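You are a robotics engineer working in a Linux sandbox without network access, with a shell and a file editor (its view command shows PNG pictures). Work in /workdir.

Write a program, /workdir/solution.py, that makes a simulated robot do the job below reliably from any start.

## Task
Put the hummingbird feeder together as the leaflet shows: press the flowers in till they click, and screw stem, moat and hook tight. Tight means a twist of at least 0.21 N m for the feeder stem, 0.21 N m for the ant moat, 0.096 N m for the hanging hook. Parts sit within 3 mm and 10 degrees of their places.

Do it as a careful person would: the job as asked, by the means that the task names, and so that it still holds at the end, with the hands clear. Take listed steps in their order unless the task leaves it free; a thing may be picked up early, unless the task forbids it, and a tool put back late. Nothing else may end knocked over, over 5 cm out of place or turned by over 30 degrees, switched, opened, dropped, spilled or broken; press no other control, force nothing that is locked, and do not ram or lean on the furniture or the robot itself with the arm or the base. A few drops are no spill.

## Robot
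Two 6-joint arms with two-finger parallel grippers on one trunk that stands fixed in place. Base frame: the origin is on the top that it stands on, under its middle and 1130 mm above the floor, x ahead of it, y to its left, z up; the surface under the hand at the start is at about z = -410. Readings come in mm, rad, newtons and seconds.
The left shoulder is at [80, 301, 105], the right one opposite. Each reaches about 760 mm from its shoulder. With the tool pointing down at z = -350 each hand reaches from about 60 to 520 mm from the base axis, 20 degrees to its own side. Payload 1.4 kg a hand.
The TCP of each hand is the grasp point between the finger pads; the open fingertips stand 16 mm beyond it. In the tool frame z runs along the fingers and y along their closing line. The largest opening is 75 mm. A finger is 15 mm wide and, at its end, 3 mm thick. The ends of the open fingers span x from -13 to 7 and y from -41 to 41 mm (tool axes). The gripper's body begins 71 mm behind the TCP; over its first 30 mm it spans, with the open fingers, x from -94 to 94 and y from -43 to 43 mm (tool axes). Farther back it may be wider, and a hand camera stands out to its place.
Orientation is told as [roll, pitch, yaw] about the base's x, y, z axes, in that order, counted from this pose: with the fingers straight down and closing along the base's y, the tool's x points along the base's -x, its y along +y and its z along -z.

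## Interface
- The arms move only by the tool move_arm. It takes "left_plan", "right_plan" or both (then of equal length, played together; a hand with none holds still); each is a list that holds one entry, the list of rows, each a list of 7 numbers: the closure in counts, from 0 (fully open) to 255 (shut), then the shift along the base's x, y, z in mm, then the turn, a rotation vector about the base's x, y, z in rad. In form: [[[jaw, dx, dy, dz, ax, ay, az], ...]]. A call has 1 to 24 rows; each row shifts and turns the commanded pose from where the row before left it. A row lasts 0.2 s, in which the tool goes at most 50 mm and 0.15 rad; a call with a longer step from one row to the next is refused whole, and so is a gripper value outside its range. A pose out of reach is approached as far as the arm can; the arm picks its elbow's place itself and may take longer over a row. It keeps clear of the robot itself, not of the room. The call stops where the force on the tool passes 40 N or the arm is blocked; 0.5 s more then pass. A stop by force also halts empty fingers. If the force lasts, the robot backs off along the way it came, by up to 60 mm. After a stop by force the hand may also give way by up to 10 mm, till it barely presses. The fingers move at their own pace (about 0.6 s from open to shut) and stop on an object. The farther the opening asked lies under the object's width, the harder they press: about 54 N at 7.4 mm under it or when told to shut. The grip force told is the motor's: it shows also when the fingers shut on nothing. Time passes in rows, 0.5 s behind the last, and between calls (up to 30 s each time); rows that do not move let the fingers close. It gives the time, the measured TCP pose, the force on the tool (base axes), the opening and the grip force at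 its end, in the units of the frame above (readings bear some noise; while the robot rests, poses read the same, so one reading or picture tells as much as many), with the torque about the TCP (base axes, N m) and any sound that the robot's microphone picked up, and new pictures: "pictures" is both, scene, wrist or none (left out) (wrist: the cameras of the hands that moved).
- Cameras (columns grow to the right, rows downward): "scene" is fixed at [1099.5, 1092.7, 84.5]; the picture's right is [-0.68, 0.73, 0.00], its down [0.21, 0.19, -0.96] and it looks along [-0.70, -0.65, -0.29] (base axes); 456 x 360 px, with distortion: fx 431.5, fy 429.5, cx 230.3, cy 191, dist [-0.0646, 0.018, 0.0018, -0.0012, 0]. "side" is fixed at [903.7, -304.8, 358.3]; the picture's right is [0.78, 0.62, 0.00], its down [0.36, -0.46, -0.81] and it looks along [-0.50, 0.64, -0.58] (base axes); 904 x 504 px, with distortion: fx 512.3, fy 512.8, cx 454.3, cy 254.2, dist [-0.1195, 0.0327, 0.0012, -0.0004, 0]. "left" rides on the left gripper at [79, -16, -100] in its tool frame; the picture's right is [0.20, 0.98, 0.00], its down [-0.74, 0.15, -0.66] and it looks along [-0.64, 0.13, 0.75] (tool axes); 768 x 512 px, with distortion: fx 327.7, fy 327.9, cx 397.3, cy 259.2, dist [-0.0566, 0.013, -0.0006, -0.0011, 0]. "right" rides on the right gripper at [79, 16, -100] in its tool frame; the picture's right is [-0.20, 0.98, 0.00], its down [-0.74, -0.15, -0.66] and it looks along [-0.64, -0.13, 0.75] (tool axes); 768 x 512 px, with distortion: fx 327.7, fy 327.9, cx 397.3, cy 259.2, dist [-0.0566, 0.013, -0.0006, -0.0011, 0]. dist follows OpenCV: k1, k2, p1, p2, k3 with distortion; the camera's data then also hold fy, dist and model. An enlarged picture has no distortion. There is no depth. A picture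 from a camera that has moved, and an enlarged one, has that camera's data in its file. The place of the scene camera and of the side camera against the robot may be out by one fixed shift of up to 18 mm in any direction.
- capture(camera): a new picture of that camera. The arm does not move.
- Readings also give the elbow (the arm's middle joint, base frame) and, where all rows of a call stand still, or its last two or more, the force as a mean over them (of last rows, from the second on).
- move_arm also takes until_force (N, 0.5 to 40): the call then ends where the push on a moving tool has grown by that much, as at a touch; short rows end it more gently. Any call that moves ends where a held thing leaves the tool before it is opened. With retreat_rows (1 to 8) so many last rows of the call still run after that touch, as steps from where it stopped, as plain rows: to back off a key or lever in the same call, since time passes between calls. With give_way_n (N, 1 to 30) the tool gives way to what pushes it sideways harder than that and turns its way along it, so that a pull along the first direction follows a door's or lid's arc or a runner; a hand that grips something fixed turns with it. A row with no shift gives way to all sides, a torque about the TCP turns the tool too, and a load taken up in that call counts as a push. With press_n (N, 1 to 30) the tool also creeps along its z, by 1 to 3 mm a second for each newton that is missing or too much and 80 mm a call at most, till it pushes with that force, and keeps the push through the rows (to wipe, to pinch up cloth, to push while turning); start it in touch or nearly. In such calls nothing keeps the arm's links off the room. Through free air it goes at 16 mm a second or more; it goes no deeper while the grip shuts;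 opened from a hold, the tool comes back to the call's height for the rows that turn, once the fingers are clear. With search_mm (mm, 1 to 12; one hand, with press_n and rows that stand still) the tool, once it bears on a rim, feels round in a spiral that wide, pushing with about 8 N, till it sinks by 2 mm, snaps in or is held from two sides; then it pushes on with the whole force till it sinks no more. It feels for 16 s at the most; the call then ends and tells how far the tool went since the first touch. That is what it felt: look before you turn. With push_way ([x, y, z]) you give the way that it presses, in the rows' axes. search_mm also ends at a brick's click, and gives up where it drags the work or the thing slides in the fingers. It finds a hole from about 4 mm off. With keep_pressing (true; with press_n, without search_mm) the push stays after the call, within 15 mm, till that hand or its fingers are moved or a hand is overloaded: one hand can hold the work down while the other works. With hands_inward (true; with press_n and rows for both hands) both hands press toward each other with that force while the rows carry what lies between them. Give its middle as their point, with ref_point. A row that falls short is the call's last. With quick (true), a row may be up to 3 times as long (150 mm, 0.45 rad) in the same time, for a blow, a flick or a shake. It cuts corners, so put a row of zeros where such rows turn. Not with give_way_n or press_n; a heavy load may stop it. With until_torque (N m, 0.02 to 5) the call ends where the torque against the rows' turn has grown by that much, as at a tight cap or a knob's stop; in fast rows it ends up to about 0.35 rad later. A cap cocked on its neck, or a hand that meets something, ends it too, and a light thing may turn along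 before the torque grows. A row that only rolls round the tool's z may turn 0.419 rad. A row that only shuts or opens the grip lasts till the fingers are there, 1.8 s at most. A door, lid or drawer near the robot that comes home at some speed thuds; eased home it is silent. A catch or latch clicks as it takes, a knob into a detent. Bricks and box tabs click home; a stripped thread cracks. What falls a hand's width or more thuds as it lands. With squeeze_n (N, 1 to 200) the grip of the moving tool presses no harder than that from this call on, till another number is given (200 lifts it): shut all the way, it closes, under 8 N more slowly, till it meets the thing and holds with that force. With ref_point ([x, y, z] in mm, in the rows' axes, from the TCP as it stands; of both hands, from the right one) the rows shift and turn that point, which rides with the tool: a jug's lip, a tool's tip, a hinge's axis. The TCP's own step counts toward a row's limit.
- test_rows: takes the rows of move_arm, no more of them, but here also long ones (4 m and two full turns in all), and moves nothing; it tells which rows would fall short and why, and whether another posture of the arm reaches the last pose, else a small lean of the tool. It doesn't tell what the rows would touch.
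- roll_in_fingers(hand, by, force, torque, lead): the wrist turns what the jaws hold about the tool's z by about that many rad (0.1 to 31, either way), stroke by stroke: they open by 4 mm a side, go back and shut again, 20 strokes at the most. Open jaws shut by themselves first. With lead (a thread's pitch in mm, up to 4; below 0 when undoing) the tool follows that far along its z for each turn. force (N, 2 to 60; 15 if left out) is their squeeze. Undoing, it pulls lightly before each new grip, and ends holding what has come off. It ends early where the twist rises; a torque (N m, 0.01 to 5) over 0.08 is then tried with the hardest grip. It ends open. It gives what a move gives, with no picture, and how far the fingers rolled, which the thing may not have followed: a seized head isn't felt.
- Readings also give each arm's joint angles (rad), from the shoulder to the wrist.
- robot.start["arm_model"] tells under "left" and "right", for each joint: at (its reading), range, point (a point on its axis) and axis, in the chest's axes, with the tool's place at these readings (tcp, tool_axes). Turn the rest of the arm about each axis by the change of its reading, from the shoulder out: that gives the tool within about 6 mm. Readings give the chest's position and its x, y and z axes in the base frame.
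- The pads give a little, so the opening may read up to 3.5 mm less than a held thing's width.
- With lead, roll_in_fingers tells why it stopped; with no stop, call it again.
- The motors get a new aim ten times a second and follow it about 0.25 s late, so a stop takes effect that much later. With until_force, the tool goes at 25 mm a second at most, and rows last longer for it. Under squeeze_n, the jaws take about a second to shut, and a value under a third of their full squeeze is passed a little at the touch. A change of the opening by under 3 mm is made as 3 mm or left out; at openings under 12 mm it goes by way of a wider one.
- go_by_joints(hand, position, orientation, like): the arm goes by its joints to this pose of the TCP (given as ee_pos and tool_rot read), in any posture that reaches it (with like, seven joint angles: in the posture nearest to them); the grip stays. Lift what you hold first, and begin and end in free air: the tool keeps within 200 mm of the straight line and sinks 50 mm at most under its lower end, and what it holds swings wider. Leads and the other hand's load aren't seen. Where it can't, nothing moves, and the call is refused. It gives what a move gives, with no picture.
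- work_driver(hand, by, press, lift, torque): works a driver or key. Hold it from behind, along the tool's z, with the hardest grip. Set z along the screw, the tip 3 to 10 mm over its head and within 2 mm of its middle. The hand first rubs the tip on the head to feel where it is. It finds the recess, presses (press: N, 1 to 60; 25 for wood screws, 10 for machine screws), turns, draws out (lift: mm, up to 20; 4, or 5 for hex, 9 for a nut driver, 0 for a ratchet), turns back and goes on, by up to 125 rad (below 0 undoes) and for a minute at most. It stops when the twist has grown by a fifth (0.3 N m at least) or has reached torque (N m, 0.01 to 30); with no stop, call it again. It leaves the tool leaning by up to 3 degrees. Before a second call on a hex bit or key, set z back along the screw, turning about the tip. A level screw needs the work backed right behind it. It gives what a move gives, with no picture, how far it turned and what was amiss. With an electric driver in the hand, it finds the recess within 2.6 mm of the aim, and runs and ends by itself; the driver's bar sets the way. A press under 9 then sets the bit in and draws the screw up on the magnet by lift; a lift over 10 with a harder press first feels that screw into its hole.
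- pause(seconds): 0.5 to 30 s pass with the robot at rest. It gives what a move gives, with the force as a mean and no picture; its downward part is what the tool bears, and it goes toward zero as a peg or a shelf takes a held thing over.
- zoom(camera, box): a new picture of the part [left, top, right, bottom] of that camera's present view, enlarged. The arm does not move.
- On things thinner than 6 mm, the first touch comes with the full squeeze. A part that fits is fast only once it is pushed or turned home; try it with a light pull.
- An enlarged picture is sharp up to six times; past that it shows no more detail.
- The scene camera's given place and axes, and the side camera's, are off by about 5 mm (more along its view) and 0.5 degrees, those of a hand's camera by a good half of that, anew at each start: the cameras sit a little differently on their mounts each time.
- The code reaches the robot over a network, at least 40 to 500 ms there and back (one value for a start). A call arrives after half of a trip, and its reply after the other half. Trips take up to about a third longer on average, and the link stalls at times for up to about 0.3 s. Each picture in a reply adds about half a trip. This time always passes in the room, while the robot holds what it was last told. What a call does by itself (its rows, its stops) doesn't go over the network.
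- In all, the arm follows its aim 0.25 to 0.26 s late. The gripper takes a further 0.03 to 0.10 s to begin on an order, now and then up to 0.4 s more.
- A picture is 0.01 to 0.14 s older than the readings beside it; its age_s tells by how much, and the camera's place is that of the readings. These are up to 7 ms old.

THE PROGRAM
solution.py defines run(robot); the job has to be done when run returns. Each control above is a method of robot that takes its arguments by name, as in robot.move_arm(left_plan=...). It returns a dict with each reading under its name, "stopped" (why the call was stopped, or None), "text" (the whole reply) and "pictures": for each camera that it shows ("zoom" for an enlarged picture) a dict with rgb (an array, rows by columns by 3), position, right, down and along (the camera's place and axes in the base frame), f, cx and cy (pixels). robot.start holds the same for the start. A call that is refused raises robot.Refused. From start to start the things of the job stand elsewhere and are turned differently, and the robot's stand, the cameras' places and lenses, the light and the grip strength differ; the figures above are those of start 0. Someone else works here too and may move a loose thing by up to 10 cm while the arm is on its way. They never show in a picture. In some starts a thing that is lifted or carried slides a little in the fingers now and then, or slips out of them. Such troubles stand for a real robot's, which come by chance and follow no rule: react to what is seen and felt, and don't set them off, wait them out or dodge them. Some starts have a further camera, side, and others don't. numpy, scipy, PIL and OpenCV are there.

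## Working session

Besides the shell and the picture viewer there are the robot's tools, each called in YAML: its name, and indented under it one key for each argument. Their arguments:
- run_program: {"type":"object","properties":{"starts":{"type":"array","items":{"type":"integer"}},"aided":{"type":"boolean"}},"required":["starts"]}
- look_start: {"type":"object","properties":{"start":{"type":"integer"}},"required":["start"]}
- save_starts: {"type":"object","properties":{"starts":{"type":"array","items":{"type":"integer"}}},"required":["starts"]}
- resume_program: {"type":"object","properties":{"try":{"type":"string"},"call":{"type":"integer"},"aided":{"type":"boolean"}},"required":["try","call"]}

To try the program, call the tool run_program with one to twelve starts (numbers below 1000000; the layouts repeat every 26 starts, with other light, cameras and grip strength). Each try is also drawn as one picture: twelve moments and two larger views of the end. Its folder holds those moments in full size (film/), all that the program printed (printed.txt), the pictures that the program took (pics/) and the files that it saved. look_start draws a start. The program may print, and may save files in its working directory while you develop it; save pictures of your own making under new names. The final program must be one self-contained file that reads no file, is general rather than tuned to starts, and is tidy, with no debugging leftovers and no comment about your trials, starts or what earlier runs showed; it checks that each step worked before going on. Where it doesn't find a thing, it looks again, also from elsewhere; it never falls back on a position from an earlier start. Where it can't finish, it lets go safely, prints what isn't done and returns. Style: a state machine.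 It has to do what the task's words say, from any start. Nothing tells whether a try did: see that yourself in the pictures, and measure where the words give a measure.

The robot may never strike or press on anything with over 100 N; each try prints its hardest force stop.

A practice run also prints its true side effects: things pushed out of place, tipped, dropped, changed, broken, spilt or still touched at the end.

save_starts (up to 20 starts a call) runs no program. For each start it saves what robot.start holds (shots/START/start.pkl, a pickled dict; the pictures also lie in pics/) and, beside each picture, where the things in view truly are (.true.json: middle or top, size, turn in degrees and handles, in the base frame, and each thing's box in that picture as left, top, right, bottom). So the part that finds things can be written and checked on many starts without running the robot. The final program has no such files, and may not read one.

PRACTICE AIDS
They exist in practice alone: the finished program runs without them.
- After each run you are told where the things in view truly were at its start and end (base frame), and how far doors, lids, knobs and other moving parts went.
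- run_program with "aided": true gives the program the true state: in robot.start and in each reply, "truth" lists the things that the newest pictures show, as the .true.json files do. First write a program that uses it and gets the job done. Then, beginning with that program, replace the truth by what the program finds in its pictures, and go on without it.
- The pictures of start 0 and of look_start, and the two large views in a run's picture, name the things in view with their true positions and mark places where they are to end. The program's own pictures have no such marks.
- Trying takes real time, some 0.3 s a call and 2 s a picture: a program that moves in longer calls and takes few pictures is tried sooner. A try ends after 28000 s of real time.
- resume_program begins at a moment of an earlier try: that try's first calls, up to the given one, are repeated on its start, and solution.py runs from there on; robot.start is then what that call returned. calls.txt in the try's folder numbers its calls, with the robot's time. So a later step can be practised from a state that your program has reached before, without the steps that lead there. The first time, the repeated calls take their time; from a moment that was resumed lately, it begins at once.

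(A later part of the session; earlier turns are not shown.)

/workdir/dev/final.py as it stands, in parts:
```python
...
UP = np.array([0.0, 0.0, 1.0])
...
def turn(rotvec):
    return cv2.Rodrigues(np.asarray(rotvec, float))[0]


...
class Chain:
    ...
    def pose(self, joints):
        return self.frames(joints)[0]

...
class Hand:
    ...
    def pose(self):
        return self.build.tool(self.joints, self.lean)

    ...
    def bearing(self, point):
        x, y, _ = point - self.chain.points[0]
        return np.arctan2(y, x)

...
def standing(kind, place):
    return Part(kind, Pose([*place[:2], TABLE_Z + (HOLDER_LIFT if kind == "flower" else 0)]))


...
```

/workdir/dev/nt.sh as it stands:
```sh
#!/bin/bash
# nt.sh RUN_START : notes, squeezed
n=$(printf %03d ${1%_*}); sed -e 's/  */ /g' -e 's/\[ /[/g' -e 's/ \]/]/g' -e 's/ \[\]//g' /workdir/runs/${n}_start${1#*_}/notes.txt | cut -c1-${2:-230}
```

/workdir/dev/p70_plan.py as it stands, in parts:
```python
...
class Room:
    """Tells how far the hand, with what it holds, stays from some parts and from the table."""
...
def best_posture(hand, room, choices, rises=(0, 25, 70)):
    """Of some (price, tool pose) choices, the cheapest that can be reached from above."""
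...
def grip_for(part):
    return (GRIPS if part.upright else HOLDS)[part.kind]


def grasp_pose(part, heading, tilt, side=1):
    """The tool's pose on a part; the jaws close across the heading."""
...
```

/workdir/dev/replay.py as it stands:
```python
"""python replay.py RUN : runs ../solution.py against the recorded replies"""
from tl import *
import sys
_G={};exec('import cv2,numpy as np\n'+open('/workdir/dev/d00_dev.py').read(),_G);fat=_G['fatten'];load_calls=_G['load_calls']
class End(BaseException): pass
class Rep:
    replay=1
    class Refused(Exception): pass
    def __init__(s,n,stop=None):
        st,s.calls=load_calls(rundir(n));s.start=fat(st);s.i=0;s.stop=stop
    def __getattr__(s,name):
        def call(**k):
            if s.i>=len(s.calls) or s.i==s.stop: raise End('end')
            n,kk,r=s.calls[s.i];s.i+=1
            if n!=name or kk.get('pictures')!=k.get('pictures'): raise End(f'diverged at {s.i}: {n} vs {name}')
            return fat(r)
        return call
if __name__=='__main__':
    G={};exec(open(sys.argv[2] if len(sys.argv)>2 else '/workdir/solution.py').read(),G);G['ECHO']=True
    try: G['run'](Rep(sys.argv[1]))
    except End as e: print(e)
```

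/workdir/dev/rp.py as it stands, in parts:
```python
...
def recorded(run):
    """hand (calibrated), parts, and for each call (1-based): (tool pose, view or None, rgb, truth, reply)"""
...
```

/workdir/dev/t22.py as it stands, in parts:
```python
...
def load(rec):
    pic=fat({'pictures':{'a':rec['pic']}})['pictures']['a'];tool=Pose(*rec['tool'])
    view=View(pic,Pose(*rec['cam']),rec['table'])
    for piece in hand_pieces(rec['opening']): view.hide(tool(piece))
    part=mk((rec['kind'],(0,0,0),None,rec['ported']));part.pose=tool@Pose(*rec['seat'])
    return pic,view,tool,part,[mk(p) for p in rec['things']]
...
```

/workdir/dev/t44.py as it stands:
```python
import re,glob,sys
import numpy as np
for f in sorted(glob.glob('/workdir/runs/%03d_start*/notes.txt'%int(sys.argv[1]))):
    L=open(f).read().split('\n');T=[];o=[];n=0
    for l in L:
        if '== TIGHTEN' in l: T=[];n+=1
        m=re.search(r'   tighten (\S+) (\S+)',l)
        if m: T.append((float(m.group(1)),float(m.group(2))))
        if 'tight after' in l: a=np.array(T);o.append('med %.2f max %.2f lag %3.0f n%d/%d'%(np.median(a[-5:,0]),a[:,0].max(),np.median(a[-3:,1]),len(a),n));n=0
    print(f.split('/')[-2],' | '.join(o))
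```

```bash
cd /workdir/dev; grep -n "52, 48\|headroom" old/*/p70_plan.py | grep "52\|48" | head -3; cat > t49.py <<'EOF'
from rp import *
import sys,time,glob,json
H,P,C,get=recorded('33_300')
def ok(kind,xy,tilts=(35,40,45,50)):
    p=standing(kind,xy);g=grip_for(p);room=Room(H,[],g.opening);out=H.bearing(p.pose.p)
    return best_posture(H,room,[(0,grasp_pose(p,out,np.radians(t))) for t in tilts],(0,)) is not None
lim={}
for b in range(35,86,5):
    lo,hi=450,660
    while hi-lo>2:
        m=(lo+hi)/2
        if ok('shade',np.array([60,300,0])+turn(UP*np.radians(b))@[m,0,0]): lo=m
        else: hi=m
    lim[b]=round(lo)
print(lim)
S=set()
for f in glob.glob('/workdir/shots/*/pics/*scene*.true.json'):
    for t in json.load(open(f)):
        if t['name']=='sun shade': S.add(tuple(t['centre'][:2]))
S=np.array(list(S));print(len(S),S.min(0),S.max(0))
rng=np.random.default_rng(0);N=20000
a=rng.uniform(0,6.283,N);L=rng.uniform(50,100,N);Q=S[rng.integers(len(S),size=N)]+L[:,None]*np.c_[np.cos(a),np.sin(a)]
Q=Q[(Q[:,0]>240)&(Q[:,0]<520)]
d=np.hypot(*(Q-[60,300]).T);b=np.degrees(np.arctan2(Q[:,1]-300,Q[:,0]-60));ex=d-np.interp(b,list(lim),list(lim.values()))
print([(g,round((ex>g).mean(),2)) for g in (0,15,35,50,70)])
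d=np.hypot(*(S-[60,300]).T);b=np.degrees(np.arctan2(S[:,1]-300,S[:,0]-60));print(np.sort(d-np.interp(b,list(lim),list(lim.values()))).round())
EOF
python3 t49.py; ./nt.sh 33_300 160 | awk -F'[][]' '$2>=541 && $2<=575'
```

```text
old/v28/p70_plan.py:71:                   np.min(np.hypot(motors[:, 0], motors[:, 2]) - [52, 48]))
old/v31/p70_plan.py:72:                   np.min(np.hypot(motors[:, 0], motors[:, 2]) - [52, 48]))
old/v32/p70_plan.py:72:                   np.min(np.hypot(motors[:, 0], motors[:, 2]) - [52, 48]))
{35: 596, 40: 596, 45: 596, 50: 589, 55: 563, 60: 544, 65: 450, 70: 450, 75: 450, 80: 450, 85: 450}
[542] down [-0.17 0.87 0.35] [0. 0. 0. 0. 0. 0.] [-1. 1. -1. -1. -1. -1.]
[543] look 80 [-0.95 -0.19 0.65] 0.00 yaw 0.00 tilt 20.00 
[544] down [0.16 0.85 -0.19] [-0. 1. -4. 3. 1. -2.] [-1. 1. -1. 1. -1. -1.]
[545] look 25 [38.44 58.86 -0.45] 0.00 yaw 0.00 tilt 20.00 
[547] down [-1.6 1.32 0.75] [-0. 3. -9. 6. 1. -4.] [-1. 1. -1. -0.6 -1. -1.]
[548] look 80 [-0.93 -2.97 -0.53] 0.00 yaw 15.29 tilt 45.00 
[549] down [-1.82 -0.63 -0.81] [-0. 2. -11. 12. 1. -4.] [-1. 1. -1. 1. -1. -1.]
[550] look 25 [0.48 3.67 -0.8] 0.00 yaw 15.30 tilt 45.00 
[550] == GRASP shade
[551] down [-0.46 0.42 0.12] [-1. 2. -9. 12. 1. -4.] [-1. 1. -1. 1. -1. -1.]
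[552] at grasp [0.14 0.67 0.22] 
[554] closed 24.60 
[556] held 3 0.80 [0.32 0.69 0.] [0.02 0.02] [414. 760.03 36.12]
[556] == SET_DOWN shade
[559] down [0.34 1.91 4.16] [-2. 2. -11. 12. -0. -5.] [-1. 1. -1. -0.6 -1. -1.]
[560] set -1 [474.85 149.17 2.28] 0.12 tilt 44.90 
[561] set 2 [477.6 147.55 1.6] 0.67 tilt 44.90 
[564] left 
[564] == CHOOSE shade
[564] == APPROACH shade
[567] down [-3.66 0.57 -0.94] [-3. -8. 8. -7. -1. -5.] [-1. 1. -1. -1. -1. -1.]
[568] look 80 [2.73 -1.16 1.9] -87.34 yaw 0.00 tilt 5.00 
[569] down [-1.25 -0.31 -0.65] [-2. -7. 9. -4. 1. -4.] [-1. 1. -1. 1. -1. -1.]
[570] look 25 [0.31 -0.21 0.86] -87.34 yaw 0.00 tilt 5.00 
[570] == GRASP shade
[571] down [2.07 -1.11 -0.01] [-1. -8. 12. -8. 1. -4.] [-1. 1. -1. 1. -1. -1.]
[572] down [-1.34 0.12 -0.56] [-0. 1. -11. 3. 1. -4.] [-1. 1. -1. 1. -1. -1.]
[573] down [-2.2 1.55 -2.28] [0. 0. -8. 1. 2. -5.] [-1. 1. -1. 1. -1. -1.]
[574] down [-1.4 0.26 1.22] [-0. 4. -10. 3. 2. -4.] [-1. 1. -1. 1. -1. -1.]
[575] at grasp [-0.18 0.03 0.18] Traceback (most recent call last):
  File "/workdir/dev/t49.py", line 19, in <module>
    if t['name']=='sun shade': S.add(tuple(t['centre'][:2]))
       ~^^^^^^^^
TypeError: string indices must be integers, not 'str'
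```

```bash
cd /workdir/dev; f=$(ls /workdir/shots/*/pics/*scene*.true.json | head -1); head -c 400 $f; echo; cat > t49.py <<'EOF'
from rp import *
import sys,time,glob,json
H,P,C,get=recorded('33_300')
def ok(kind,xy,tilts=(15,25,35,40,45,50)):
    p=standing(kind,xy);g=grip_for(p);room=Room(H,[],g.opening);out=H.bearing(p.pose.p)
    return best_posture(H,room,[(0,grasp_pose(p,out,np.radians(t))) for t in tilts],(0,)) is not None
lim={}
for b in range(35,76,5):
    for m in range(620,440,-4):
        if ok('shade',np.array([60,300,0])+turn(UP*np.radians(b))@[m,0,0]): break
    lim[b]=m
print(lim)
S=set()
for f in glob.glob('/workdir/shots/*/pics/*scene*.true.json'):
    T=json.load(open(f));T=[v for v in T.values() if isinstance(v,list) and v and isinstance(v[0],dict)][0]
    for t in T:
        if t['name']=='sun shade': S.add(tuple(t['centre'][:2]))
S=np.array(list(S));print(len(S),S.min(0),S.max(0))
rng=np.random.default_rng(0);N=20000
a=rng.uniform(0,6.283,N);L=rng.uniform(50,100,N);Q=S[rng.integers(len(S),size=N)]+L[:,None]*np.c_[np.cos(a),np.sin(a)]
Q=Q[(Q[:,0]>240)&(Q[:,0]<520)]
d=np.hypot(*(Q-[60,300]).T);b=np.degrees(np.arctan2(Q[:,1]-300,Q[:,0]-60));ex=d-np.interp(b,list(lim),list(lim.values()))
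print([(g,round((ex>g).mean(),2)) for g in (0,15,35,50,70)])
d=np.hypot(*(S-[60,300]).T);b=np.degrees(np.arctan2(S[:,1]-300,S[:,0]-60));print(np.sort(d-np.interp(b,list(lim),list(lim.values()))).round())
EOF
python3 t49.py
```

```text
{"time_s": 0.0, "things": [{"name": "nectar dish", "centre": [343.0, 367.0, -379.0], "size": [132.0, 132.0, 62.0], "yaw": 89.0, "tilt": 0, "foot_top_z": [-410.0, -348.0], "box": [197, 233, 247, 265]}, {"name": "perch ring", "centre": [258.0, 118.0, -404.0], "size": [180.0, 180.0, 11.0], "yaw": 116.0, "tilt": 0, "foot_top_z": [-410.0, -399.0], "box": [155, 214, 213, 235]}, {"name": "insect guard", 
{35: 596, 40: 596, 45: 596, 50: 588, 55: 560, 60: 544, 65: 532, 70: 444, 75: 444}
25 [303. 686.] [460. 746.]
[(0, np.float64(0.31)), (15, np.float64(0.23)), (35, np.float64(0.12)), (50, np.float64(0.05)), (70, np.float64(0.01))]
[-88. -83. -82. -68. -58. -54. -50. -46. -45. -45. -44. -43. -38. -38. -38. -37. -33. -33. -31. -31. -31. -30. -27. -26. -23.]
```

run_program:
  starts: [312,313,314,315,316,317,318,319,320,321,322,323]
  aided: false

```text
start 312: the program ran to its end; ended at 2119 s after 1080 calls; force stops 0; side effects: none; picture: runs/034_start312/film.png
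truly, at the start (base frame, mm): nectar dish middle [343.0, 367.0, -379.0], turned 89.0 degrees; perch ring middle [258.0, 118.0, -404.0], turned 116.0 degrees; insect guard middle [495.0, 176.0, -402.0], turned 92.0 degrees; feeder cover middle [308.0, 529.0, -398.0], turned 86.0 degrees; sun shade middle [368.0, 720.0, -393.0], turned 60.0 degrees; flower port middle [476.0, 516.0, -394.0], turned 97.0 degrees; flower port middle [471.0, 552.0, -394.0], turned 97.0 degrees; flower port middle [466.0, 587.0, -394.0], turned 97.0 degrees; flower port middle [436.0, 511.0, -394.0], turned 97.0 degrees; flower port middle [431.0, 546.0, -394.0], turned 97.0 degrees; flower port middle [427.0, 582.0, -394.0], turned 97.0 degrees; feeder stem middle [470.0, 305.0, -361.0], turned 86.0 degrees; ant moat middle [458.0, 17.0, -390.0], turned 87.0 degrees; hanging hook middle [521.0, 389.0, -381.0], turned 82.0 degrees
truly, at the end (base frame, mm): nectar dish middle [340.0, 367.0, -379.0], turned 77.0 degrees; perch ring middle [340.0, 367.0, -386.0], turned 160.0 degrees; insect guard middle [340.0, 367.0, -392.0], turned 109.0 degrees; feeder cover middle [340.0, 367.0, -370.0], turned 50.0 degrees; sun shade middle [340.0, 367.0, -288.0], turned 5.0 degrees; flower port middle [354.0, 330.0, -370.0], turned 95.0 degrees; flower port middle [315.0, 337.0, -370.0], turned 47.0 degrees; flower port middle [301.0, 374.0, -370.0], turned 53.0 degrees; flower port middle [327.0, 405.0, -370.0], turned 61.0 degrees; flower port middle [366.0, 398.0, -370.0], turned 144.0 degrees; flower port middle [380.0, 360.0, -370.0], turned 55.0 degrees; feeder stem middle [340.0, 367.0, -310.0], turned 68.0 degrees; ant moat middle [340.0, 367.0, -252.0], turned 104.0 degrees; hanging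 hook middle [341.0, 367.0, -213.0], turned 5.0 degrees
The feeder is put together.

start 313: the program ran to its end; ended at 1789 s after 979 calls; force stops 0; side effects: none; picture: runs/034_start313/film.png
truly, at the start (base frame, mm): nectar dish middle [331.0, 313.0, -379.0], turned 88.0 degrees; perch ring middle [312.0, 88.0, -404.0], turned 92.0 degrees; insect guard middle [488.0, 125.0, -402.0], turned 91.0 degrees; feeder cover middle [284.0, 517.0, -398.0], turned 99.0 degrees; sun shade middle [460.0, 689.0, -393.0], turned 77.0 degrees; flower port middle [450.0, 458.0, -394.0], turned 99.0 degrees; flower port middle [444.0, 494.0, -394.0], turned 99.0 degrees; flower port middle [438.0, 529.0, -394.0], turned 99.0 degrees; flower port middle [410.0, 452.0, -394.0], turned 99.0 degrees; flower port middle [404.0, 487.0, -394.0], turned 99.0 degrees; flower port middle [398.0, 523.0, -394.0], turned 99.0 degrees; feeder stem middle [551.0, 284.0, -361.0], turned 57.0 degrees; ant moat middle [452.0, 2.0, -390.0], turned 75.0 degrees; hanging hook middle [516.0, 375.0, -381.0], turned 86.0 degrees
truly, at the end (base frame, mm): nectar dish middle [338.0, 313.0, -379.0], turned 78.0 degrees; perch ring middle [337.0, 313.0, -386.0], turned 124.0 degrees; insect guard middle [338.0, 313.0, -392.0], turned -1.0 degrees; feeder cover middle [338.0, 313.0, -370.0], turned 47.0 degrees; sun shade middle [337.0, 313.0, -288.0], turned 20.0 degrees; flower port middle [310.0, 284.0, -370.0], turned 74.0 degrees; flower port middle [299.0, 322.0, -370.0], turned 117.0 degrees; flower port middle [326.0, 351.0, -370.0], turned 49.0 degrees; flower port middle [365.0, 342.0, -370.0], turned 102.0 degrees; flower port middle [377.0, 304.0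, -370.0], turned 80.0 degrees; flower port middle [349.0, 275.0, -370.0], turned 77.0 degrees; feeder stem middle [338.0, 313.0, -310.0], turned -72.0 degrees; ant moat middle [338.0, 313.0, -252.0], turned 82.0 degrees; hanging hook middle [338.0, 313.0, -213.0], turned -10.0 degrees; leaflet middle [91.0, 304.0, -277.0], turned 89.0 degrees
The feeder is put together.

start 314: the program ran to its end; ended at 1847 s after 987 calls; force stops 0; side effects: none; picture: runs/034_start314/film.png
truly, at the start (base frame, mm): nectar dish middle [334.0, 354.0, -379.0], turned 85.0 degrees; perch ring middle [257.0, 88.0, -404.0], turned 72.0 degrees; insect guard middle [478.0, 195.0, -402.0], turned 102.0 degrees; feeder cover middle [308.0, 530.0, -398.0], turned 96.0 degrees; sun shade middle [303.0, 741.0, -393.0], turned 100.0 degrees; flower port middle [488.0, 494.0, -394.0], turned 72.0 degrees; flower port middle [499.0, 528.0, -394.0], turned 72.0 degrees; flower port middle [510.0, 562.0, -394.0], turned 72.0 degrees; flower port middle [450.0, 506.0, -394.0], turned 72.0 degrees; flower port middle [461.0, 540.0, -394.0], turned 72.0 degrees; flower port middle [472.0, 575.0, -394.0], turned 72.0 degrees; feeder stem middle [453.0, 336.0, -361.0], turned 76.0 degrees; ant moat middle [473.0, -2.0, -390.0], turned 123.0 degrees; hanging hook middle [510.0, 330.0, -381.0], turned 83.0 degrees
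truly, at the end (base frame, mm): nectar dish middle [330.0, 355.0, -379.0], turned 74.0 degrees; perch ring middle [330.0, 355.0, -386.0], turned 118.0 degrees; insect guard middle [330.0, 355.0, -392.0], turned 116.0 degrees; feeder cover middle [330.0, 354.0, -370.0], turned 57.0 degrees; sun shade middle [330.0, 355.0, -288.0], turned 34.0 degrees; flower port middle [312.0, 390.0, -370.0], turned 63.0 degrees; flower port middle [290.0, 356.0, -370.0], turned 14.0 degrees; flower port middle [308.0, 321.0, -370.0], turned 74.0 degrees; flower port middle [348.0, 319.0, -370.0], turned -16.0 degrees; flower port middle [370.0, 353.0, -370.0], turned 57.0 degrees; flower port middle [352.0, 388.0, -370.0], turned 81.0 degrees; feeder stem middle [330.0, 355.0, -310.0], turned 54.0 degrees; ant moat middle [330.0, 355.0, -252.0], turned 139.0 degrees; hanging hook middle [330.0, 355.0, -213.0], turned -2.0 degrees
The feeder is put together.

start 315: the program ran to its end; ended at 1874 s after 995 calls; force stops 0; side effects: none; picture: runs/034_start315/film.png
truly, at the start (base frame, mm): nectar dish middle [312.0, 325.0, -379.0], turned 83.0 degrees; perch ring middle [289.0, 49.0, -404.0], turned 119.0 degrees; insect guard middle [494.0, 123.0, -402.0], turned 101.0 degrees; feeder cover middle [291.0, 537.0, -398.0], turned 81.0 degrees; sun shade middle [365.0, 737.0, -393.0], turned 113.0 degrees; flower port middle [477.0, 484.0, -394.0], turned 95.0 degrees; flower port middle [474.0, 520.0, -394.0], turned 95.0 degrees; flower port middle [471.0, 556.0, -394.0], turned 95.0 degrees; flower port middle [438.0, 480.0, -394.0], turned 95.0 degrees; flower port middle [434.0, 516.0, -394.0], turned 95.0 degrees; flower port middle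 [431.0, 552.0, -394.0], turned 95.0 degrees; feeder stem middle [430.0, 266.0, -361.0], turned 57.0 degrees; ant moat middle [512.0, 7.0, -390.0], turned 89.0 degrees; hanging hook middle [454.0, 343.0, -381.0], turned 85.0 degrees
truly, at the end (base frame, mm): nectar dish middle [319.0, 325.0, -379.0], turned 70.0 degrees; perch ring middle [319.0, 324.0, -386.0], turned -155.0 degrees; insect guard middle [319.0, 325.0, -392.0], turned 116.0 degrees; feeder cover middle [319.0, 324.0, -370.0], turned 28.0 degrees; sun shade middle [319.0, 324.0, -288.0], turned 64.0 degrees; flower port middle [318.0, 284.0, -370.0], turned 73.0 degrees; flower port middle [284.0, 305.0, -370.0], turned 114.0 degrees; flower port middle [285.0, 345.0, -370.0], turned 142.0 degrees; flower port middle [321.0, 364.0, -370.0], turned 92.0 degrees; flower port middle [355.0, 343.0, -370.0], turned 51.0 degrees; flower port middle [353.0, 303.0, -370.0], turned 40.0 degrees; feeder stem middle [319.0, 325.0, -310.0], turned 39.0 degrees; ant moat middle [319.0, 325.0, -252.0], turned 98.0 degrees; hanging hook middle [319.0, 325.0, -213.0], turned 175.0 degrees; leaflet middle [62.0, 406.0, -277.0], turned 86.0 degrees
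The feeder is put together.

start 316: the program ran to its end; ended at 2433 s after 1127 calls; force stops 0; side effects: none; picture: runs/034_start316/film.png
truly, at the start (base frame, mm): nectar dish middle [379.0, 326.0, -379.0], turned 100.0 degrees; perch ring middle [291.0, 52.0, -404.0], turned 74.0 degrees; insect guard middle [498.0, 129.0, -402.0], turned 98.0 degrees; feeder cover middle [276.0, 516.0, -398.0], turned 94.0 degrees; sun shade middle [311.0, 733.0, -393.0], turned 58.0 degrees; flower port middle [474.0, 456.0, -394.0], turned 52.0 degrees; flower port middle [496.0, 485.0, -394.0], turned 52.0 degrees; flower port middle [518.0, 513.0, -394.0], turned 52.0 degrees; flower port middle [442.0, 481.0, -394.0], turned 52.0 degrees; flower port middle [464.0, 509.0, -394.0], turned 52.0 degrees; flower port middle [486.0, 538.0, -394.0], turned 52.0 degrees; feeder stem middle [485.0, 263.0, -361.0], turned 95.0 degrees; ant moat middle [475.0, -16.0, -390.0], turned 78.0 degrees; hanging hook middle [520.0, 321.0, -381.0], turned 112.0 degrees
truly, at the end (base frame, mm): nectar dish middle [394.0, 334.0, -379.0], turned 75.0 degrees; perch ring middle [394.0, 333.0, -386.0], turned 74.0 degrees; insect guard middle [394.0, 334.0, -392.0], turned 106.0 degrees; feeder cover middle [394.0, 334.0, -370.0], turned 39.0 degrees; sun shade middle [394.0, 333.0, -288.0], turned -9.0 degrees; flower port middle [425.0, 359.0, -370.0], turned 31.0 degrees; flower port middle [357.0, 348.0, -370.0], turned 13.0 degrees; flower port middle [363.0, 308.0, -370.0], turned 1.0 degrees; flower port middle [400.0, 294.0, -370.0], turned -31.0 degrees; flower port middle [431.0, 320.0, -370.0], turned 7.0 degrees; flower port middle [388.0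, 373.0, -370.0], turned 56.0 degrees; feeder stem middle [394.0, 334.0, -310.0], turned 78.0 degrees; ant moat middle [394.0, 334.0, -252.0], turned 75.0 degrees; hanging hook middle [394.0, 334.0, -213.0], turned 175.0 degrees
The feeder is put together.

start 317: the program ran to its end; ended at 2177 s after 1028 calls; force stops 0; side effects: none; picture: runs/034_start317/film.png
truly, at the start (base frame, mm): nectar dish middle [345.0, 305.0, -379.0], turned 104.0 degrees; perch ring middle [290.0, 47.0, -404.0], turned 107.0 degrees; insect guard middle [492.0, 154.0, -402.0], turned 87.0 degrees; feeder cover middle [294.0, 485.0, -398.0], turned 90.0 degrees; sun shade middle [355.0, 690.0, -393.0], turned 112.0 degrees; flower port middle [499.0, 469.0, -394.0], turned 115.0 degrees; flower port middle [483.0, 501.0, -394.0], turned 115.0 degrees; flower port middle [468.0, 534.0, -394.0], turned 115.0 degrees; flower port middle [462.0, 452.0, -394.0], turned 115.0 degrees; flower port middle [447.0, 484.0, -394.0], turned 115.0 degrees; flower port middle [432.0, 517.0, -394.0], turned 115.0 degrees; feeder stem middle [498.0, 262.0, -361.0], turned 61.0 degrees; ant moat middle [520.0, 45.0, -390.0], turned 95.0 degrees; hanging hook middle [502.0, 327.0, -381.0], turned 129.0 degrees
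truly, at the end (base frame, mm): nectar dish middle [340.0, 309.0, -379.0], turned 91.0 degrees; perch ring middle [340.0, 309.0, -386.0], turned 172.0 degrees; insect guard middle [339.0, 309.0, -392.0], turned 95.0 degrees; feeder cover middle [339.0, 309.0, -370.0], turned 37.0 degrees; sun shade middle [339.0, 309.0, -288.0], turned 149.0 degrees; flower port middle [344.0, 270.0, -370.0], turned 86.0 degrees; flower port middle [307.0, 286.0, -370.0], turned 121.0 degrees; flower port middle [303.0, 325.0, -370.0], turned 148.0 degrees; flower port middle [335.0, 349.0, -370.0], turned 87.0 degrees; flower port middle [371.0, 333.0, -370.0], turned 136.0 degrees; flower port middle [376.0, 294.0, -370.0], turned 78.0 degrees; feeder stem middle [340.0, 309.0, -310.0], turned 39.0 degrees; ant moat middle [340.0, 309.0, -252.0], turned 168.0 degrees; hanging hook middle [339.0, 309.0, -213.0], turned 174.0 degrees; leaflet middle [77.0, 415.0, -277.0], turned 99.0 degrees
The feeder is put together.

start 318: the program ran to its end; ended at 1770 s after 1004 calls; force stops 0; side effects: none; picture: runs/034_start318/film.png
truly, at the start (base frame, mm): nectar dish middle [369.0, 357.0, -379.0], turned 74.0 degrees; perch ring middle [262.0, 116.0, -404.0], turned 85.0 degrees; insect guard middle [505.0, 161.0, -402.0], turned 84.0 degrees; feeder cover middle [286.0, 524.0, -398.0], turned 93.0 degrees; sun shade middle [452.0, 697.0, -393.0], turned 93.0 degrees; flower port middle [498.0, 496.0, -394.0], turned 108.0 degrees; flower port middle [487.0, 530.0, -394.0], turned 108.0 degrees; flower port middle [475.0, 564.0, -394.0], turned 108.0 degrees; flower port middle [460.0, 484.0, -394.0], turned 108.0 degrees; flower port middle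 [449.0, 518.0, -394.0], turned 108.0 degrees; flower port middle [437.0, 552.0, -394.0], turned 108.0 degrees; feeder stem middle [531.0, 256.0, -361.0], turned 64.0 degrees; ant moat middle [422.0, 16.0, -390.0], turned 110.0 degrees; hanging hook middle [549.0, 351.0, -381.0], turned 72.0 degrees
truly, at the end (base frame, mm): nectar dish middle [375.0, 359.0, -379.0], turned 63.0 degrees; perch ring middle [375.0, 359.0, -386.0], turned 125.0 degrees; insect guard middle [374.0, 359.0, -392.0], turned 100.0 degrees; feeder cover middle [375.0, 359.0, -370.0], turned 47.0 degrees; sun shade middle [375.0, 359.0, -288.0], turned 42.0 degrees; flower port middle [348.0, 329.0, -370.0], turned 82.0 degrees; flower port middle [336.0, 368.0, -370.0], turned 50.0 degrees; flower port middle [363.0, 397.0, -370.0], turned 56.0 degrees; flower port middle [402.0, 388.0, -370.0], turned 107.0 degrees; flower port middle [414.0, 350.0, -370.0], turned 123.0 degrees; flower port middle [387.0, 320.0, -370.0], turned 132.0 degrees; feeder stem middle [375.0, 359.0, -310.0], turned 128.0 degrees; ant moat middle [375.0, 359.0, -252.0], turned -128.0 degrees; hanging hook middle [375.0, 359.0, -213.0], turned -2.0 degrees
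The feeder is put together.

start 319: the program ran to its end; ended at 2036 s after 1048 calls; force stops 0; side effects: none; picture: runs/034_start319/film.png
truly, at the start (base frame, mm): nectar dish middle [367.0, 301.0, -379.0], turned 92.0 degrees; perch ring middle [270.0, 55.0, -404.0], turned 84.0 degrees; insect guard middle [472.0, 120.0, -402.0], turned 90.0 degrees; feeder cover middle [299.0, 517.0, -398.0], turned 105.0 degrees; sun shade middle [319.0, 744.0, -393.0], turned 87.0 degrees; flower port middle [515.0, 484.0, -394.0], turned 105.0 degrees; flower port middle [506.0, 519.0, -394.0], turned 105.0 degrees; flower port middle [497.0, 554.0, -394.0], turned 105.0 degrees; flower port middle [477.0, 474.0, -394.0], turned 105.0 degrees; flower port middle [467.0, 508.0, -394.0], turned 105.0 degrees; flower port middle [458.0, 543.0, -394.0], turned 105.0 degrees; feeder stem middle [482.0, 257.0, -361.0], turned 69.0 degrees; ant moat middle [521.0, 25.0, -390.0], turned 93.0 degrees; hanging hook middle [495.0, 336.0, -381.0], turned 87.0 degrees
truly, at the end (base frame, mm): nectar dish middle [374.0, 310.0, -379.0], turned 81.0 degrees; perch ring middle [374.0, 310.0, -386.0], turned 109.0 degrees; insect guard middle [374.0, 310.0, -392.0], turned 102.0 degrees; feeder cover middle [375.0, 310.0, -370.0], turned 54.0 degrees; sun shade middle [374.0, 310.0, -288.0], turned 16.0 degrees; flower port middle [351.0, 278.0, -370.0], turned 73.0 degrees; flower port middle [335.0, 315.0, -370.0], turned 117.0 degrees; flower port middle [359.0, 347.0, -370.0], turned 86.0 degrees; flower port middle [398.0, 342.0, -370.0], turned 101.0 degrees; flower port middle [414.0, 306.0, -370.0], turned 117.0 degrees; flower port middle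 [391.0, 273.0, -370.0], turned 81.0 degrees; feeder stem middle [374.0, 310.0, -310.0], turned 51.0 degrees; ant moat middle [374.0, 310.0, -252.0], turned 21.0 degrees; hanging hook middle [374.0, 310.0, -213.0], turned 171.0 degrees; leaflet middle [86.0, 414.0, -277.0], turned 87.0 degrees
The feeder is put together.

start 320: the program ran to its end; ended at 1746 s after 977 calls; force stops 0; side effects: none; picture: runs/034_start320/film.png
truly, at the start (base frame, mm): nectar dish middle [319.0, 309.0, -379.0], turned 76.0 degrees; perch ring middle [292.0, 60.0, -404.0], turned 93.0 degrees; insect guard middle [497.0, 131.0, -402.0], turned 101.0 degrees; feeder cover middle [295.0, 526.0, -398.0], turned 94.0 degrees; sun shade middle [332.0, 706.0, -393.0], turned 63.0 degrees; flower port middle [442.0, 463.0, -394.0], turned 58.0 degrees; flower port middle [461.0, 493.0, -394.0], turned 58.0 degrees; flower port middle [480.0, 524.0, -394.0], turned 58.0 degrees; flower port middle [408.0, 484.0, -394.0], turned 58.0 degrees; flower port middle [427.0, 514.0, -394.0], turned 58.0 degrees; flower port middle [446.0, 545.0, -394.0], turned 58.0 degrees; feeder stem middle [538.0, 317.0, -361.0], turned 99.0 degrees; ant moat middle [455.0, -2.0, -390.0], turned 72.0 degrees; hanging hook middle [442.0, 300.0, -381.0], turned 106.0 degrees
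truly, at the end (base frame, mm): nectar dish middle [325.0, 316.0, -379.0], turned 64.0 degrees; perch ring middle [325.0, 316.0, -386.0], turned 106.0 degrees; insect guard middle [325.0, 316.0, -392.0], turned 6.0 degrees; feeder cover middle [325.0, 316.0, -370.0], turned 38.0 degrees; sun shade middle [325.0, 316.0, -288.0], turned -4.0 degrees; flower port middle [357.0, 341.0, -370.0], turned 12.0 degrees; flower port middle [288.0, 331.0, -370.0], turned 7.0 degrees; flower port middle [294.0, 291.0, -370.0], turned 12.0 degrees; flower port middle [331.0, 276.0, -370.0], turned -32.0 degrees; flower port middle [362.0, 301.0, -370.0], turned 4.0 degrees; flower port middle [320.0, 356.0, -370.0], turned 53.0 degrees; feeder stem middle [325.0, 316.0, -310.0], turned 163.0 degrees; ant moat middle [325.0, 316.0, -252.0], turned 80.0 degrees; hanging hook middle [325.0, 316.0, -213.0], turned 172.0 degrees; leaflet middle [73.0, 341.0, -277.0], turned 91.0 degrees
The feeder is put together.

start 321: the program ran to its end; ended at 1781 s after 997 calls; force stops 0; side effects: none; picture: runs/034_start321/film.png
truly, at the start (base frame, mm): nectar dish middle [344.0, 354.0, -379.0], turned 103.0 degrees; perch ring middle [289.0, 81.0, -404.0], turned 89.0 degrees; insect guard middle [495.0, 175.0, -402.0], turned 106.0 degrees; feeder cover middle [272.0, 530.0, -398.0], turned 80.0 degrees; sun shade middle [361.0, 735.0, -393.0], turned 122.0 degrees; flower port middle [432.0, 482.0, -394.0], turned 68.0 degrees; flower port middle [445.0, 515.0, -394.0], turned 68.0 degrees; flower port middle [458.0, 549.0, -394.0], turned 68.0 degrees; flower port middle [394.0, 497.0, -394.0], turned 68.0 degrees; flower port middle [408.0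, 530.0, -394.0], turned 68.0 degrees; flower port middle [421.0, 564.0, -394.0], turned 68.0 degrees; feeder stem middle [478.0, 314.0, -361.0], turned 99.0 degrees; ant moat middle [478.0, 13.0, -390.0], turned 102.0 degrees; hanging hook middle [519.0, 365.0, -381.0], turned 111.0 degrees
truly, at the end (base frame, mm): nectar dish middle [352.0, 358.0, -379.0], turned 92.0 degrees; perch ring middle [353.0, 359.0, -386.0], turned 118.0 degrees; insect guard middle [352.0, 358.0, -392.0], turned -134.0 degrees; feeder cover middle [352.0, 358.0, -370.0], turned 33.0 degrees; sun shade middle [352.0, 358.0, -288.0], turned 66.0 degrees; flower port middle [316.0, 376.0, -370.0], turned 21.0 degrees; flower port middle [319.0, 336.0, -370.0], turned 12.0 degrees; flower port middle [355.0, 318.0, -370.0], turned 42.0 degrees; flower port middle [388.0, 340.0, -370.0], turned 12.0 degrees; flower port middle [385.0, 380.0, -370.0], turned 20.0 degrees; flower port middle [350.0, 398.0, -370.0], turned 61.0 degrees; feeder stem middle [352.0, 358.0, -310.0], turned 82.0 degrees; ant moat middle [352.0, 358.0, -252.0], turned 121.0 degrees; hanging hook middle [352.0, 358.0, -213.0], turned -178.0 degrees; leaflet middle [66.0, 341.0, -277.0], turned 86.0 degrees
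The feeder is put together.

start 322: the program ran to its end; ended at 1888 s after 955 calls; force stops 0; side effects: none; picture: runs/034_start322/film.png
truly, at the start (base frame, mm): nectar dish middle [321.0, 307.0, -379.0], turned 105.0 degrees; perch ring middle [298.0, 78.0, -404.0], turned 106.0 degrees; insect guard middle [499.0, 111.0, -402.0], turned 97.0 degrees; feeder cover middle [290.0, 545.0, -398.0], turned 90.0 degrees; sun shade middle [439.0, 719.0, -393.0], turned 86.0 degrees; flower port middle [496.0, 484.0, -394.0], turned 126.0 degrees; flower port middle [475.0, 513.0, -394.0], turned 126.0 degrees; flower port middle [453.0, 542.0, -394.0], turned 126.0 degrees; flower port middle [464.0, 460.0, -394.0], turned 126.0 degrees; flower port middle [442.0, 489.0, -394.0], turned 126.0 degrees; flower port middle [421.0, 518.0, -394.0], turned 126.0 degrees; feeder stem middle [475.0, 240.0, -361.0], turned 95.0 degrees; ant moat middle [452.0, 10.0, -390.0], turned 88.0 degrees; hanging hook middle [452.0, 327.0, -381.0], turned 121.0 degrees
truly, at the end (base frame, mm): nectar dish middle [329.0, 302.0, -379.0], turned 92.0 degrees; perch ring middle [330.0, 302.0, -386.0], turned 125.0 degrees; insect guard middle [329.0, 302.0, -392.0], turned 111.0 degrees; feeder cover middle [329.0, 301.0, -370.0], turned 32.0 degrees; sun shade middle [329.0, 302.0, -288.0], turned 55.0 degrees; flower port middle [331.0, 262.0, -370.0], turned 85.0 degrees; flower port middle [295.0, 280.0, -370.0], turned 139.0 degrees; flower port middle [328.0, 341.0, -370.0], turned 125.0 degrees; flower port middle [294.0, 320.0, -370.0], turned 82.0 degrees; flower port middle [363.0, 322.0, -370.0], turned 116.0 degrees; flower port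 middle [365.0, 283.0, -370.0], turned 111.0 degrees; feeder stem middle [329.0, 302.0, -310.0], turned 76.0 degrees; ant moat middle [329.0, 302.0, -252.0], turned 100.0 degrees; hanging hook middle [329.0, 302.0, -213.0], turned 171.0 degrees
The feeder is put together.

start 323: the program ran to its end; ended at 1807 s after 1015 calls; force stops 0; side effects: none; picture: runs/034_start323/film.png
truly, at the start (base frame, mm): nectar dish middle [369.0, 307.0, -379.0], turned 100.0 degrees; perch ring middle [289.0, 75.0, -404.0], turned 108.0 degrees; insect guard middle [505.0, 115.0, -402.0], turned 77.0 degrees; feeder cover middle [255.0, 490.0, -398.0], turned 85.0 degrees; sun shade middle [359.0, 714.0, -393.0], turned 109.0 degrees; flower port middle [454.0, 510.0, -394.0], turned 108.0 degrees; flower port middle [444.0, 544.0, -394.0], turned 108.0 degrees; flower port middle [433.0, 579.0, -394.0], turned 108.0 degrees; flower port middle [416.0, 498.0, -394.0], turned 108.0 degrees; flower port middle [405.0, 532.0, -394.0], turned 108.0 degrees; flower port middle [394.0, 566.0, -394.0], turned 108.0 degrees; feeder stem middle [540.0, 376.0, -361.0], turned 118.0 degrees; ant moat middle [476.0, -4.0, -390.0], turned 56.0 degrees; hanging hook middle [372.0, 417.0, -381.0], turned 113.0 degrees
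truly, at the end (base frame, mm): nectar dish middle [368.0, 264.0, -379.0], turned 90.0 degrees; perch ring middle [367.0, 264.0, -386.0], turned 133.0 degrees; insect guard middle [367.0, 264.0, -392.0], turned 93.0 degrees; feeder cover middle [368.0, 264.0, -370.0], turned 35.0 degrees; sun shade middle [369.0, 264.0, -288.0], turned 40.0 degrees; flower port middle [371.0, 224.0, -370.0], turned 89.0 degrees; flower port middle [335.0, 241.0, -370.0], turned 138.0 degrees; flower port middle [331.0, 281.0, -370.0], turned 117.0 degrees; flower port middle [364.0, 304.0, -370.0], turned 89.0 degrees; flower port middle [400.0, 287.0, -370.0], turned 120.0 degrees; flower port middle [404.0, 247.0, -370.0], turned 116.0 degrees; feeder stem middle [368.0, 264.0, -310.0], turned 173.0 degrees; ant moat middle [368.0, 264.0, -252.0], turned 65.0 degrees; hanging hook middle [368.0, 264.0, -213.0], turned 164.0 degrees
The feeder is put together.
```

```bash
cd /workdir/dev; python3 t44.py 34; for s in 312 313 314 315 316 317 318 319 320 321 322 323; do echo "== $s: snaps $(grep -c "'heard.*snap" ../runs/034_start$s/notes.txt) $(grep -h "SETBACK\|LOST\|== SET_DOWN\|== SEEK\|== MAKE_ROOM" ../runs/034_start$s/notes.txt | tr '\n' ';' | cut -c1-700)"; done; grep -h "heard" ../runs/034_start*/notes.txt | grep '!' | cut -d' ' -f3- | cut -c1-80 | sed 's/[0-9.]\+//g' | sort | uniq -c
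```

```text
034_start312 med 0.31 max 0.38 lag  53 n19/1 | med 0.29 max 0.31 lag  54 n21/1 | med 0.22 max 0.26 lag  42 n14/1
034_start313 med 0.30 max 0.32 lag  43 n17/1 | med 0.29 max 0.32 lag  49 n18/1 | med 0.19 max 0.24 lag  37 n16/1
034_start314 med 0.30 max 0.42 lag  52 n16/1 | med 0.29 max 0.33 lag  46 n19/1 | med 0.18 max 0.23 lag  33 n16/1
034_start315 med 0.30 max 0.32 lag  49 n19/1 | med 0.29 max 0.33 lag  49 n18/1 | med 0.18 max 0.20 lag  36 n14/1
034_start316 med 0.32 max 0.35 lag  56 n22/1 | med 0.30 max 0.31 lag  48 n18/4 | med 0.18 max 0.19 lag  43 n14/2
034_start317 med 0.30 max 0.35 lag  38 n20/1 | med 0.30 max 0.32 lag  43 n19/1 | med 0.17 max 0.19 lag  38 n13/1
034_start318 med 0.29 max 0.32 lag  41 n12/1 | med 0.29 max 0.31 lag  46 n21/4 | med 0.21 max 0.22 lag  35 n14/1
034_start319 med 0.29 max 0.29 lag  50 n13/1 | med 0.29 max 0.32 lag  45 n15/2 | med 0.18 max 0.22 lag  35 n16/2
034_start320 med 0.30 max 0.33 lag  51 n15/1 | med 0.29 max 0.31 lag  53 n19/1 | med 0.17 max 0.22 lag  42 n15/1
034_start321 med 0.32 max 0.34 lag  52 n16/1 | med 0.29 max 0.30 lag  46 n16/1 | med 0.17 max 0.21 lag  30 n20/2
034_start322 med 0.29 max 0.34 lag  47 n20/1 | med 0.29 max 0.33 lag  49 n16/1 | med 0.19 max 0.20 lag  28 n12/1
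034_start323 med 0.29 max 0.33 lag  44 n16/1 | med 0.29 max 0.36 lag  48 n19/2 | med 0.18 max 0.21 lag  42 n13/1
== 312: snaps 6 [291] SETBACK the flower does not go in;
== 313: snaps 6 
== 314: snaps 6 
== 315: snaps 6 [598] == SET_DOWN moat;
== 316: snaps 6 [634] SETBACK the hand does not come to its place;[652] == SET_DOWN moat;
== 317: snaps 6 [327] SETBACK the flower is not where it was;[331] == SEEK flower;[619] == SET_DOWN moat;
== 318: snaps 6 
== 319: snaps 6 [624] == SET_DOWN moat;
== 320: snaps 6 
== 321: snaps 6 [589] == SET_DOWN moat;
== 322: snaps 6 
== 323: snaps 6 [763] == MAKE_ROOM None;
     72 ['heard: snap']
```

View /workdir/runs/034_start316/film.png

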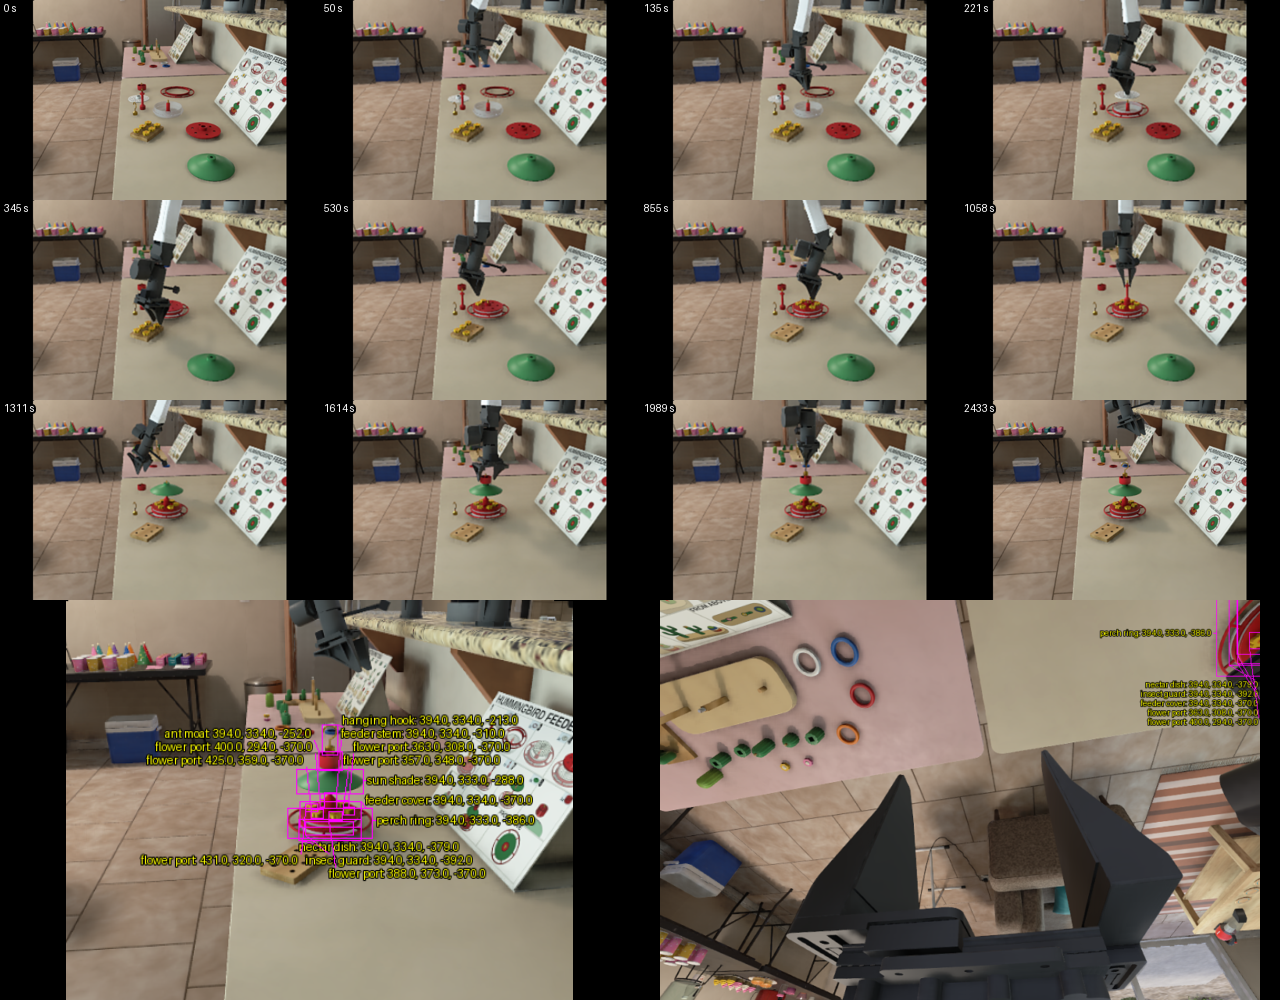

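```bash
cd /workdir/dev; ./nt.sh 34_312 130 | awk -F'[][]' '$2>=212 && $2<=312' | grep -v "\] down" | cut -c1-120
```

```text
[213] closed 22.90 
[215] held 3 0.79 [-0.19 -0.15 -0.01] [-0.36 -0.01] [433.19 546.2 46.33]
[215] == CARRY flower
[218] held 3 0.94 [0.22 -0.1 -0.] [0.07 -0.56] [367.17 399.74 84.15]
[218] feeder 0 False 4 0.93 654 [-1. -0.15 0.] 0.08 
[218] == INSERT flower
[220] lower (0, 5) 40.50 [-3.25 3.51 39.51] 
[221] lower (0, 5) 36.75 [-3.2 3.72 39.05] 
[224] held 3 0.95 [0.14 -0.03 -0.] [-0.13 -0.42] [364.68 399.22 47.48]
[224] feeder 0 False 4 0.93 669 [0.09 0.31 0.01] 0.01 
[225] feeder 0 True 4 0.94 141 [-0.37 0.41 0.01] 0.07 
[227] lower (0, 0) 36.00 [1.67 0.53 37.92] 
[228] lower (0, 0) 32.67 [1.64 0.45 37.81] 
[231] held 3 0.92 [0.07 0.01 -0.] [0.02 -0.2] [369.88 402.27 47.89]
[231] feeder 0 False 4 0.89 618 [0.36 0.21 0.01] 0.04 
[232] feeder 0 True 4 0.92 144 [-0.31 0.55 0.01] 0.03 
[237] lower (-1.2, 0) 36.00 [1.29 -0.05 37.42] 
[238] lower (-1.2, 0) 32.67 [1.04 0.12 37.2] 
[241] held 3 0.88 [-0.07 -0.08 -0.] [-0.17 -0.14] [367.11 401.71 46.77]
[241] feeder 0 False 4 0.89 633 [0.06 -0.34 0.] 0.19 
[242] feeder 0 True 4 0.90 132 [-0.33 0.47 0.01] 0.04 
[244] lower (0, 0) 36.00 [1.42 -0.13 37.75] 
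[245] lower (0, 0) 32.67 [1.36 0.34 37.5] 
[248] held 3 0.89 [-0.01 -0.07 -0.] [-0.05 0.12] [366.67 402.16 46.3]
[248] feeder 0 False 4 0.92 660 [0.55 -0.01 -0.01] -0.07 
[249] feeder 0 True 4 0.88 135 [-0.39 0.35 -0.] 0.01 
[252] lower (1.2, 0) 36.00 [0.55 0.16 37.48] 
[253] lower (1.2, 0) 32.67 [0.9 0.11 36.84] 
[256] held 3 0.90 [-0.02 0. -0.] [-0.07 0.05] [364.7 401.36 47.85]
[256] feeder 0 False 4 0.86 633 [-0.17 -1.32 0.] 2.52 
[257] feeder 0 True 4 0.92 135 [-0.33 0.42 0.01] 0.07 
[260] lower (0, -1.3) 36.00 [1.32 -0.73 37.36] 
[261] lower (0, -1.3) 32.67 [1.46 -0.98 35.91] 
[264] held 3 0.89 [0.09 0.15 -0.] [0.22 -0.1] [364.51 401.46 47.2]
[264] feeder 0 False 4 0.88 633 [-1.1 -1.4 -0.] 1.33 
[265] feeder 0 True 4 0.94 144 [-0.29 0.38 0.] 0.00 
[270] lower (0, 1.3) 36.00 [-0.89 0.82 38.25] 
[271] lower (0, 1.3) 32.67 [-0.86 0.48 38.15] 
[274] held 3 0.93 [0.02 -0. -0.] [0.04 -0.04] [360.29 401.02 46.72]
[274] feeder 0 False 4 0.88 600 [1.01 0.04 0.] -0.13 
[275] feeder 0 True 4 0.96 141 [-0.32 0.42 0.01] 0.06 
[280] lower (-2.4, -0.6) 36.00 [-1.53 -1.93 38.26] 
[281] lower (-2.4, -0.6) 32.67 [-1.62 -1.94 38.21] 
[284] held 3 0.92 [-0.07 -0.03 -0.] [0. 0.06] [361.59 401.22 47.68]
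[284] feeder 0 False 4 0.91 639 [0.4 0.01 0.01] -0.07 
[285] feeder 0 True 4 0.98 144 [-0.37 0.44 0.01] 0.07 
[290] lower (2.4, 0.6) 36.00 [2.08 2. 38.76] 
[291] SETBACK the flower does not go in
[291] == RECOVER flower
[293] == CARRY flower
[295] held 3 0.90 [-0.05 0.1 -0.] [0.29 0.04] [363.56 400.82 84.07]
[295] feeder 0 False 4 0.90 648 [0.49 -0.46 0.] -0.01 
[295] == INSERT flower
[297] lower (0, 5) 40.50 [-3.5 4.41 39.71] 
[298] lower (0, 5) 36.75 [-3.46 4.28 38.52] 
[299] lower (0, 5) 33.00 [-3.16 3.98 38.24] 
[302] held 3 0.95 [0.02 0.01 -0.] [-0.08 0.05] [362.51 401.83 48.22]
[302] feeder 0 False 4 0.91 627 [-0.12 -0.18 0.] -0.02 
[303] feeder 0 True 4 0.98 150 [-0.34 0.42 0.01] 0.02 
[308] lower (0, 0) 36.00 [-1.04 0.29 38.5] 
[311] held 3 0.88 [-0.06 -0.08 -0.] [-0.12 0.1] [360.42 400.01 45.11]
[311] feeder 0 False 4 0.85 567 [1.07 -1.54 0.01] -0.31 
[312] feeder 0 True 4 1.00 144 [-0.32 0.44 0.01] 0.06 
```

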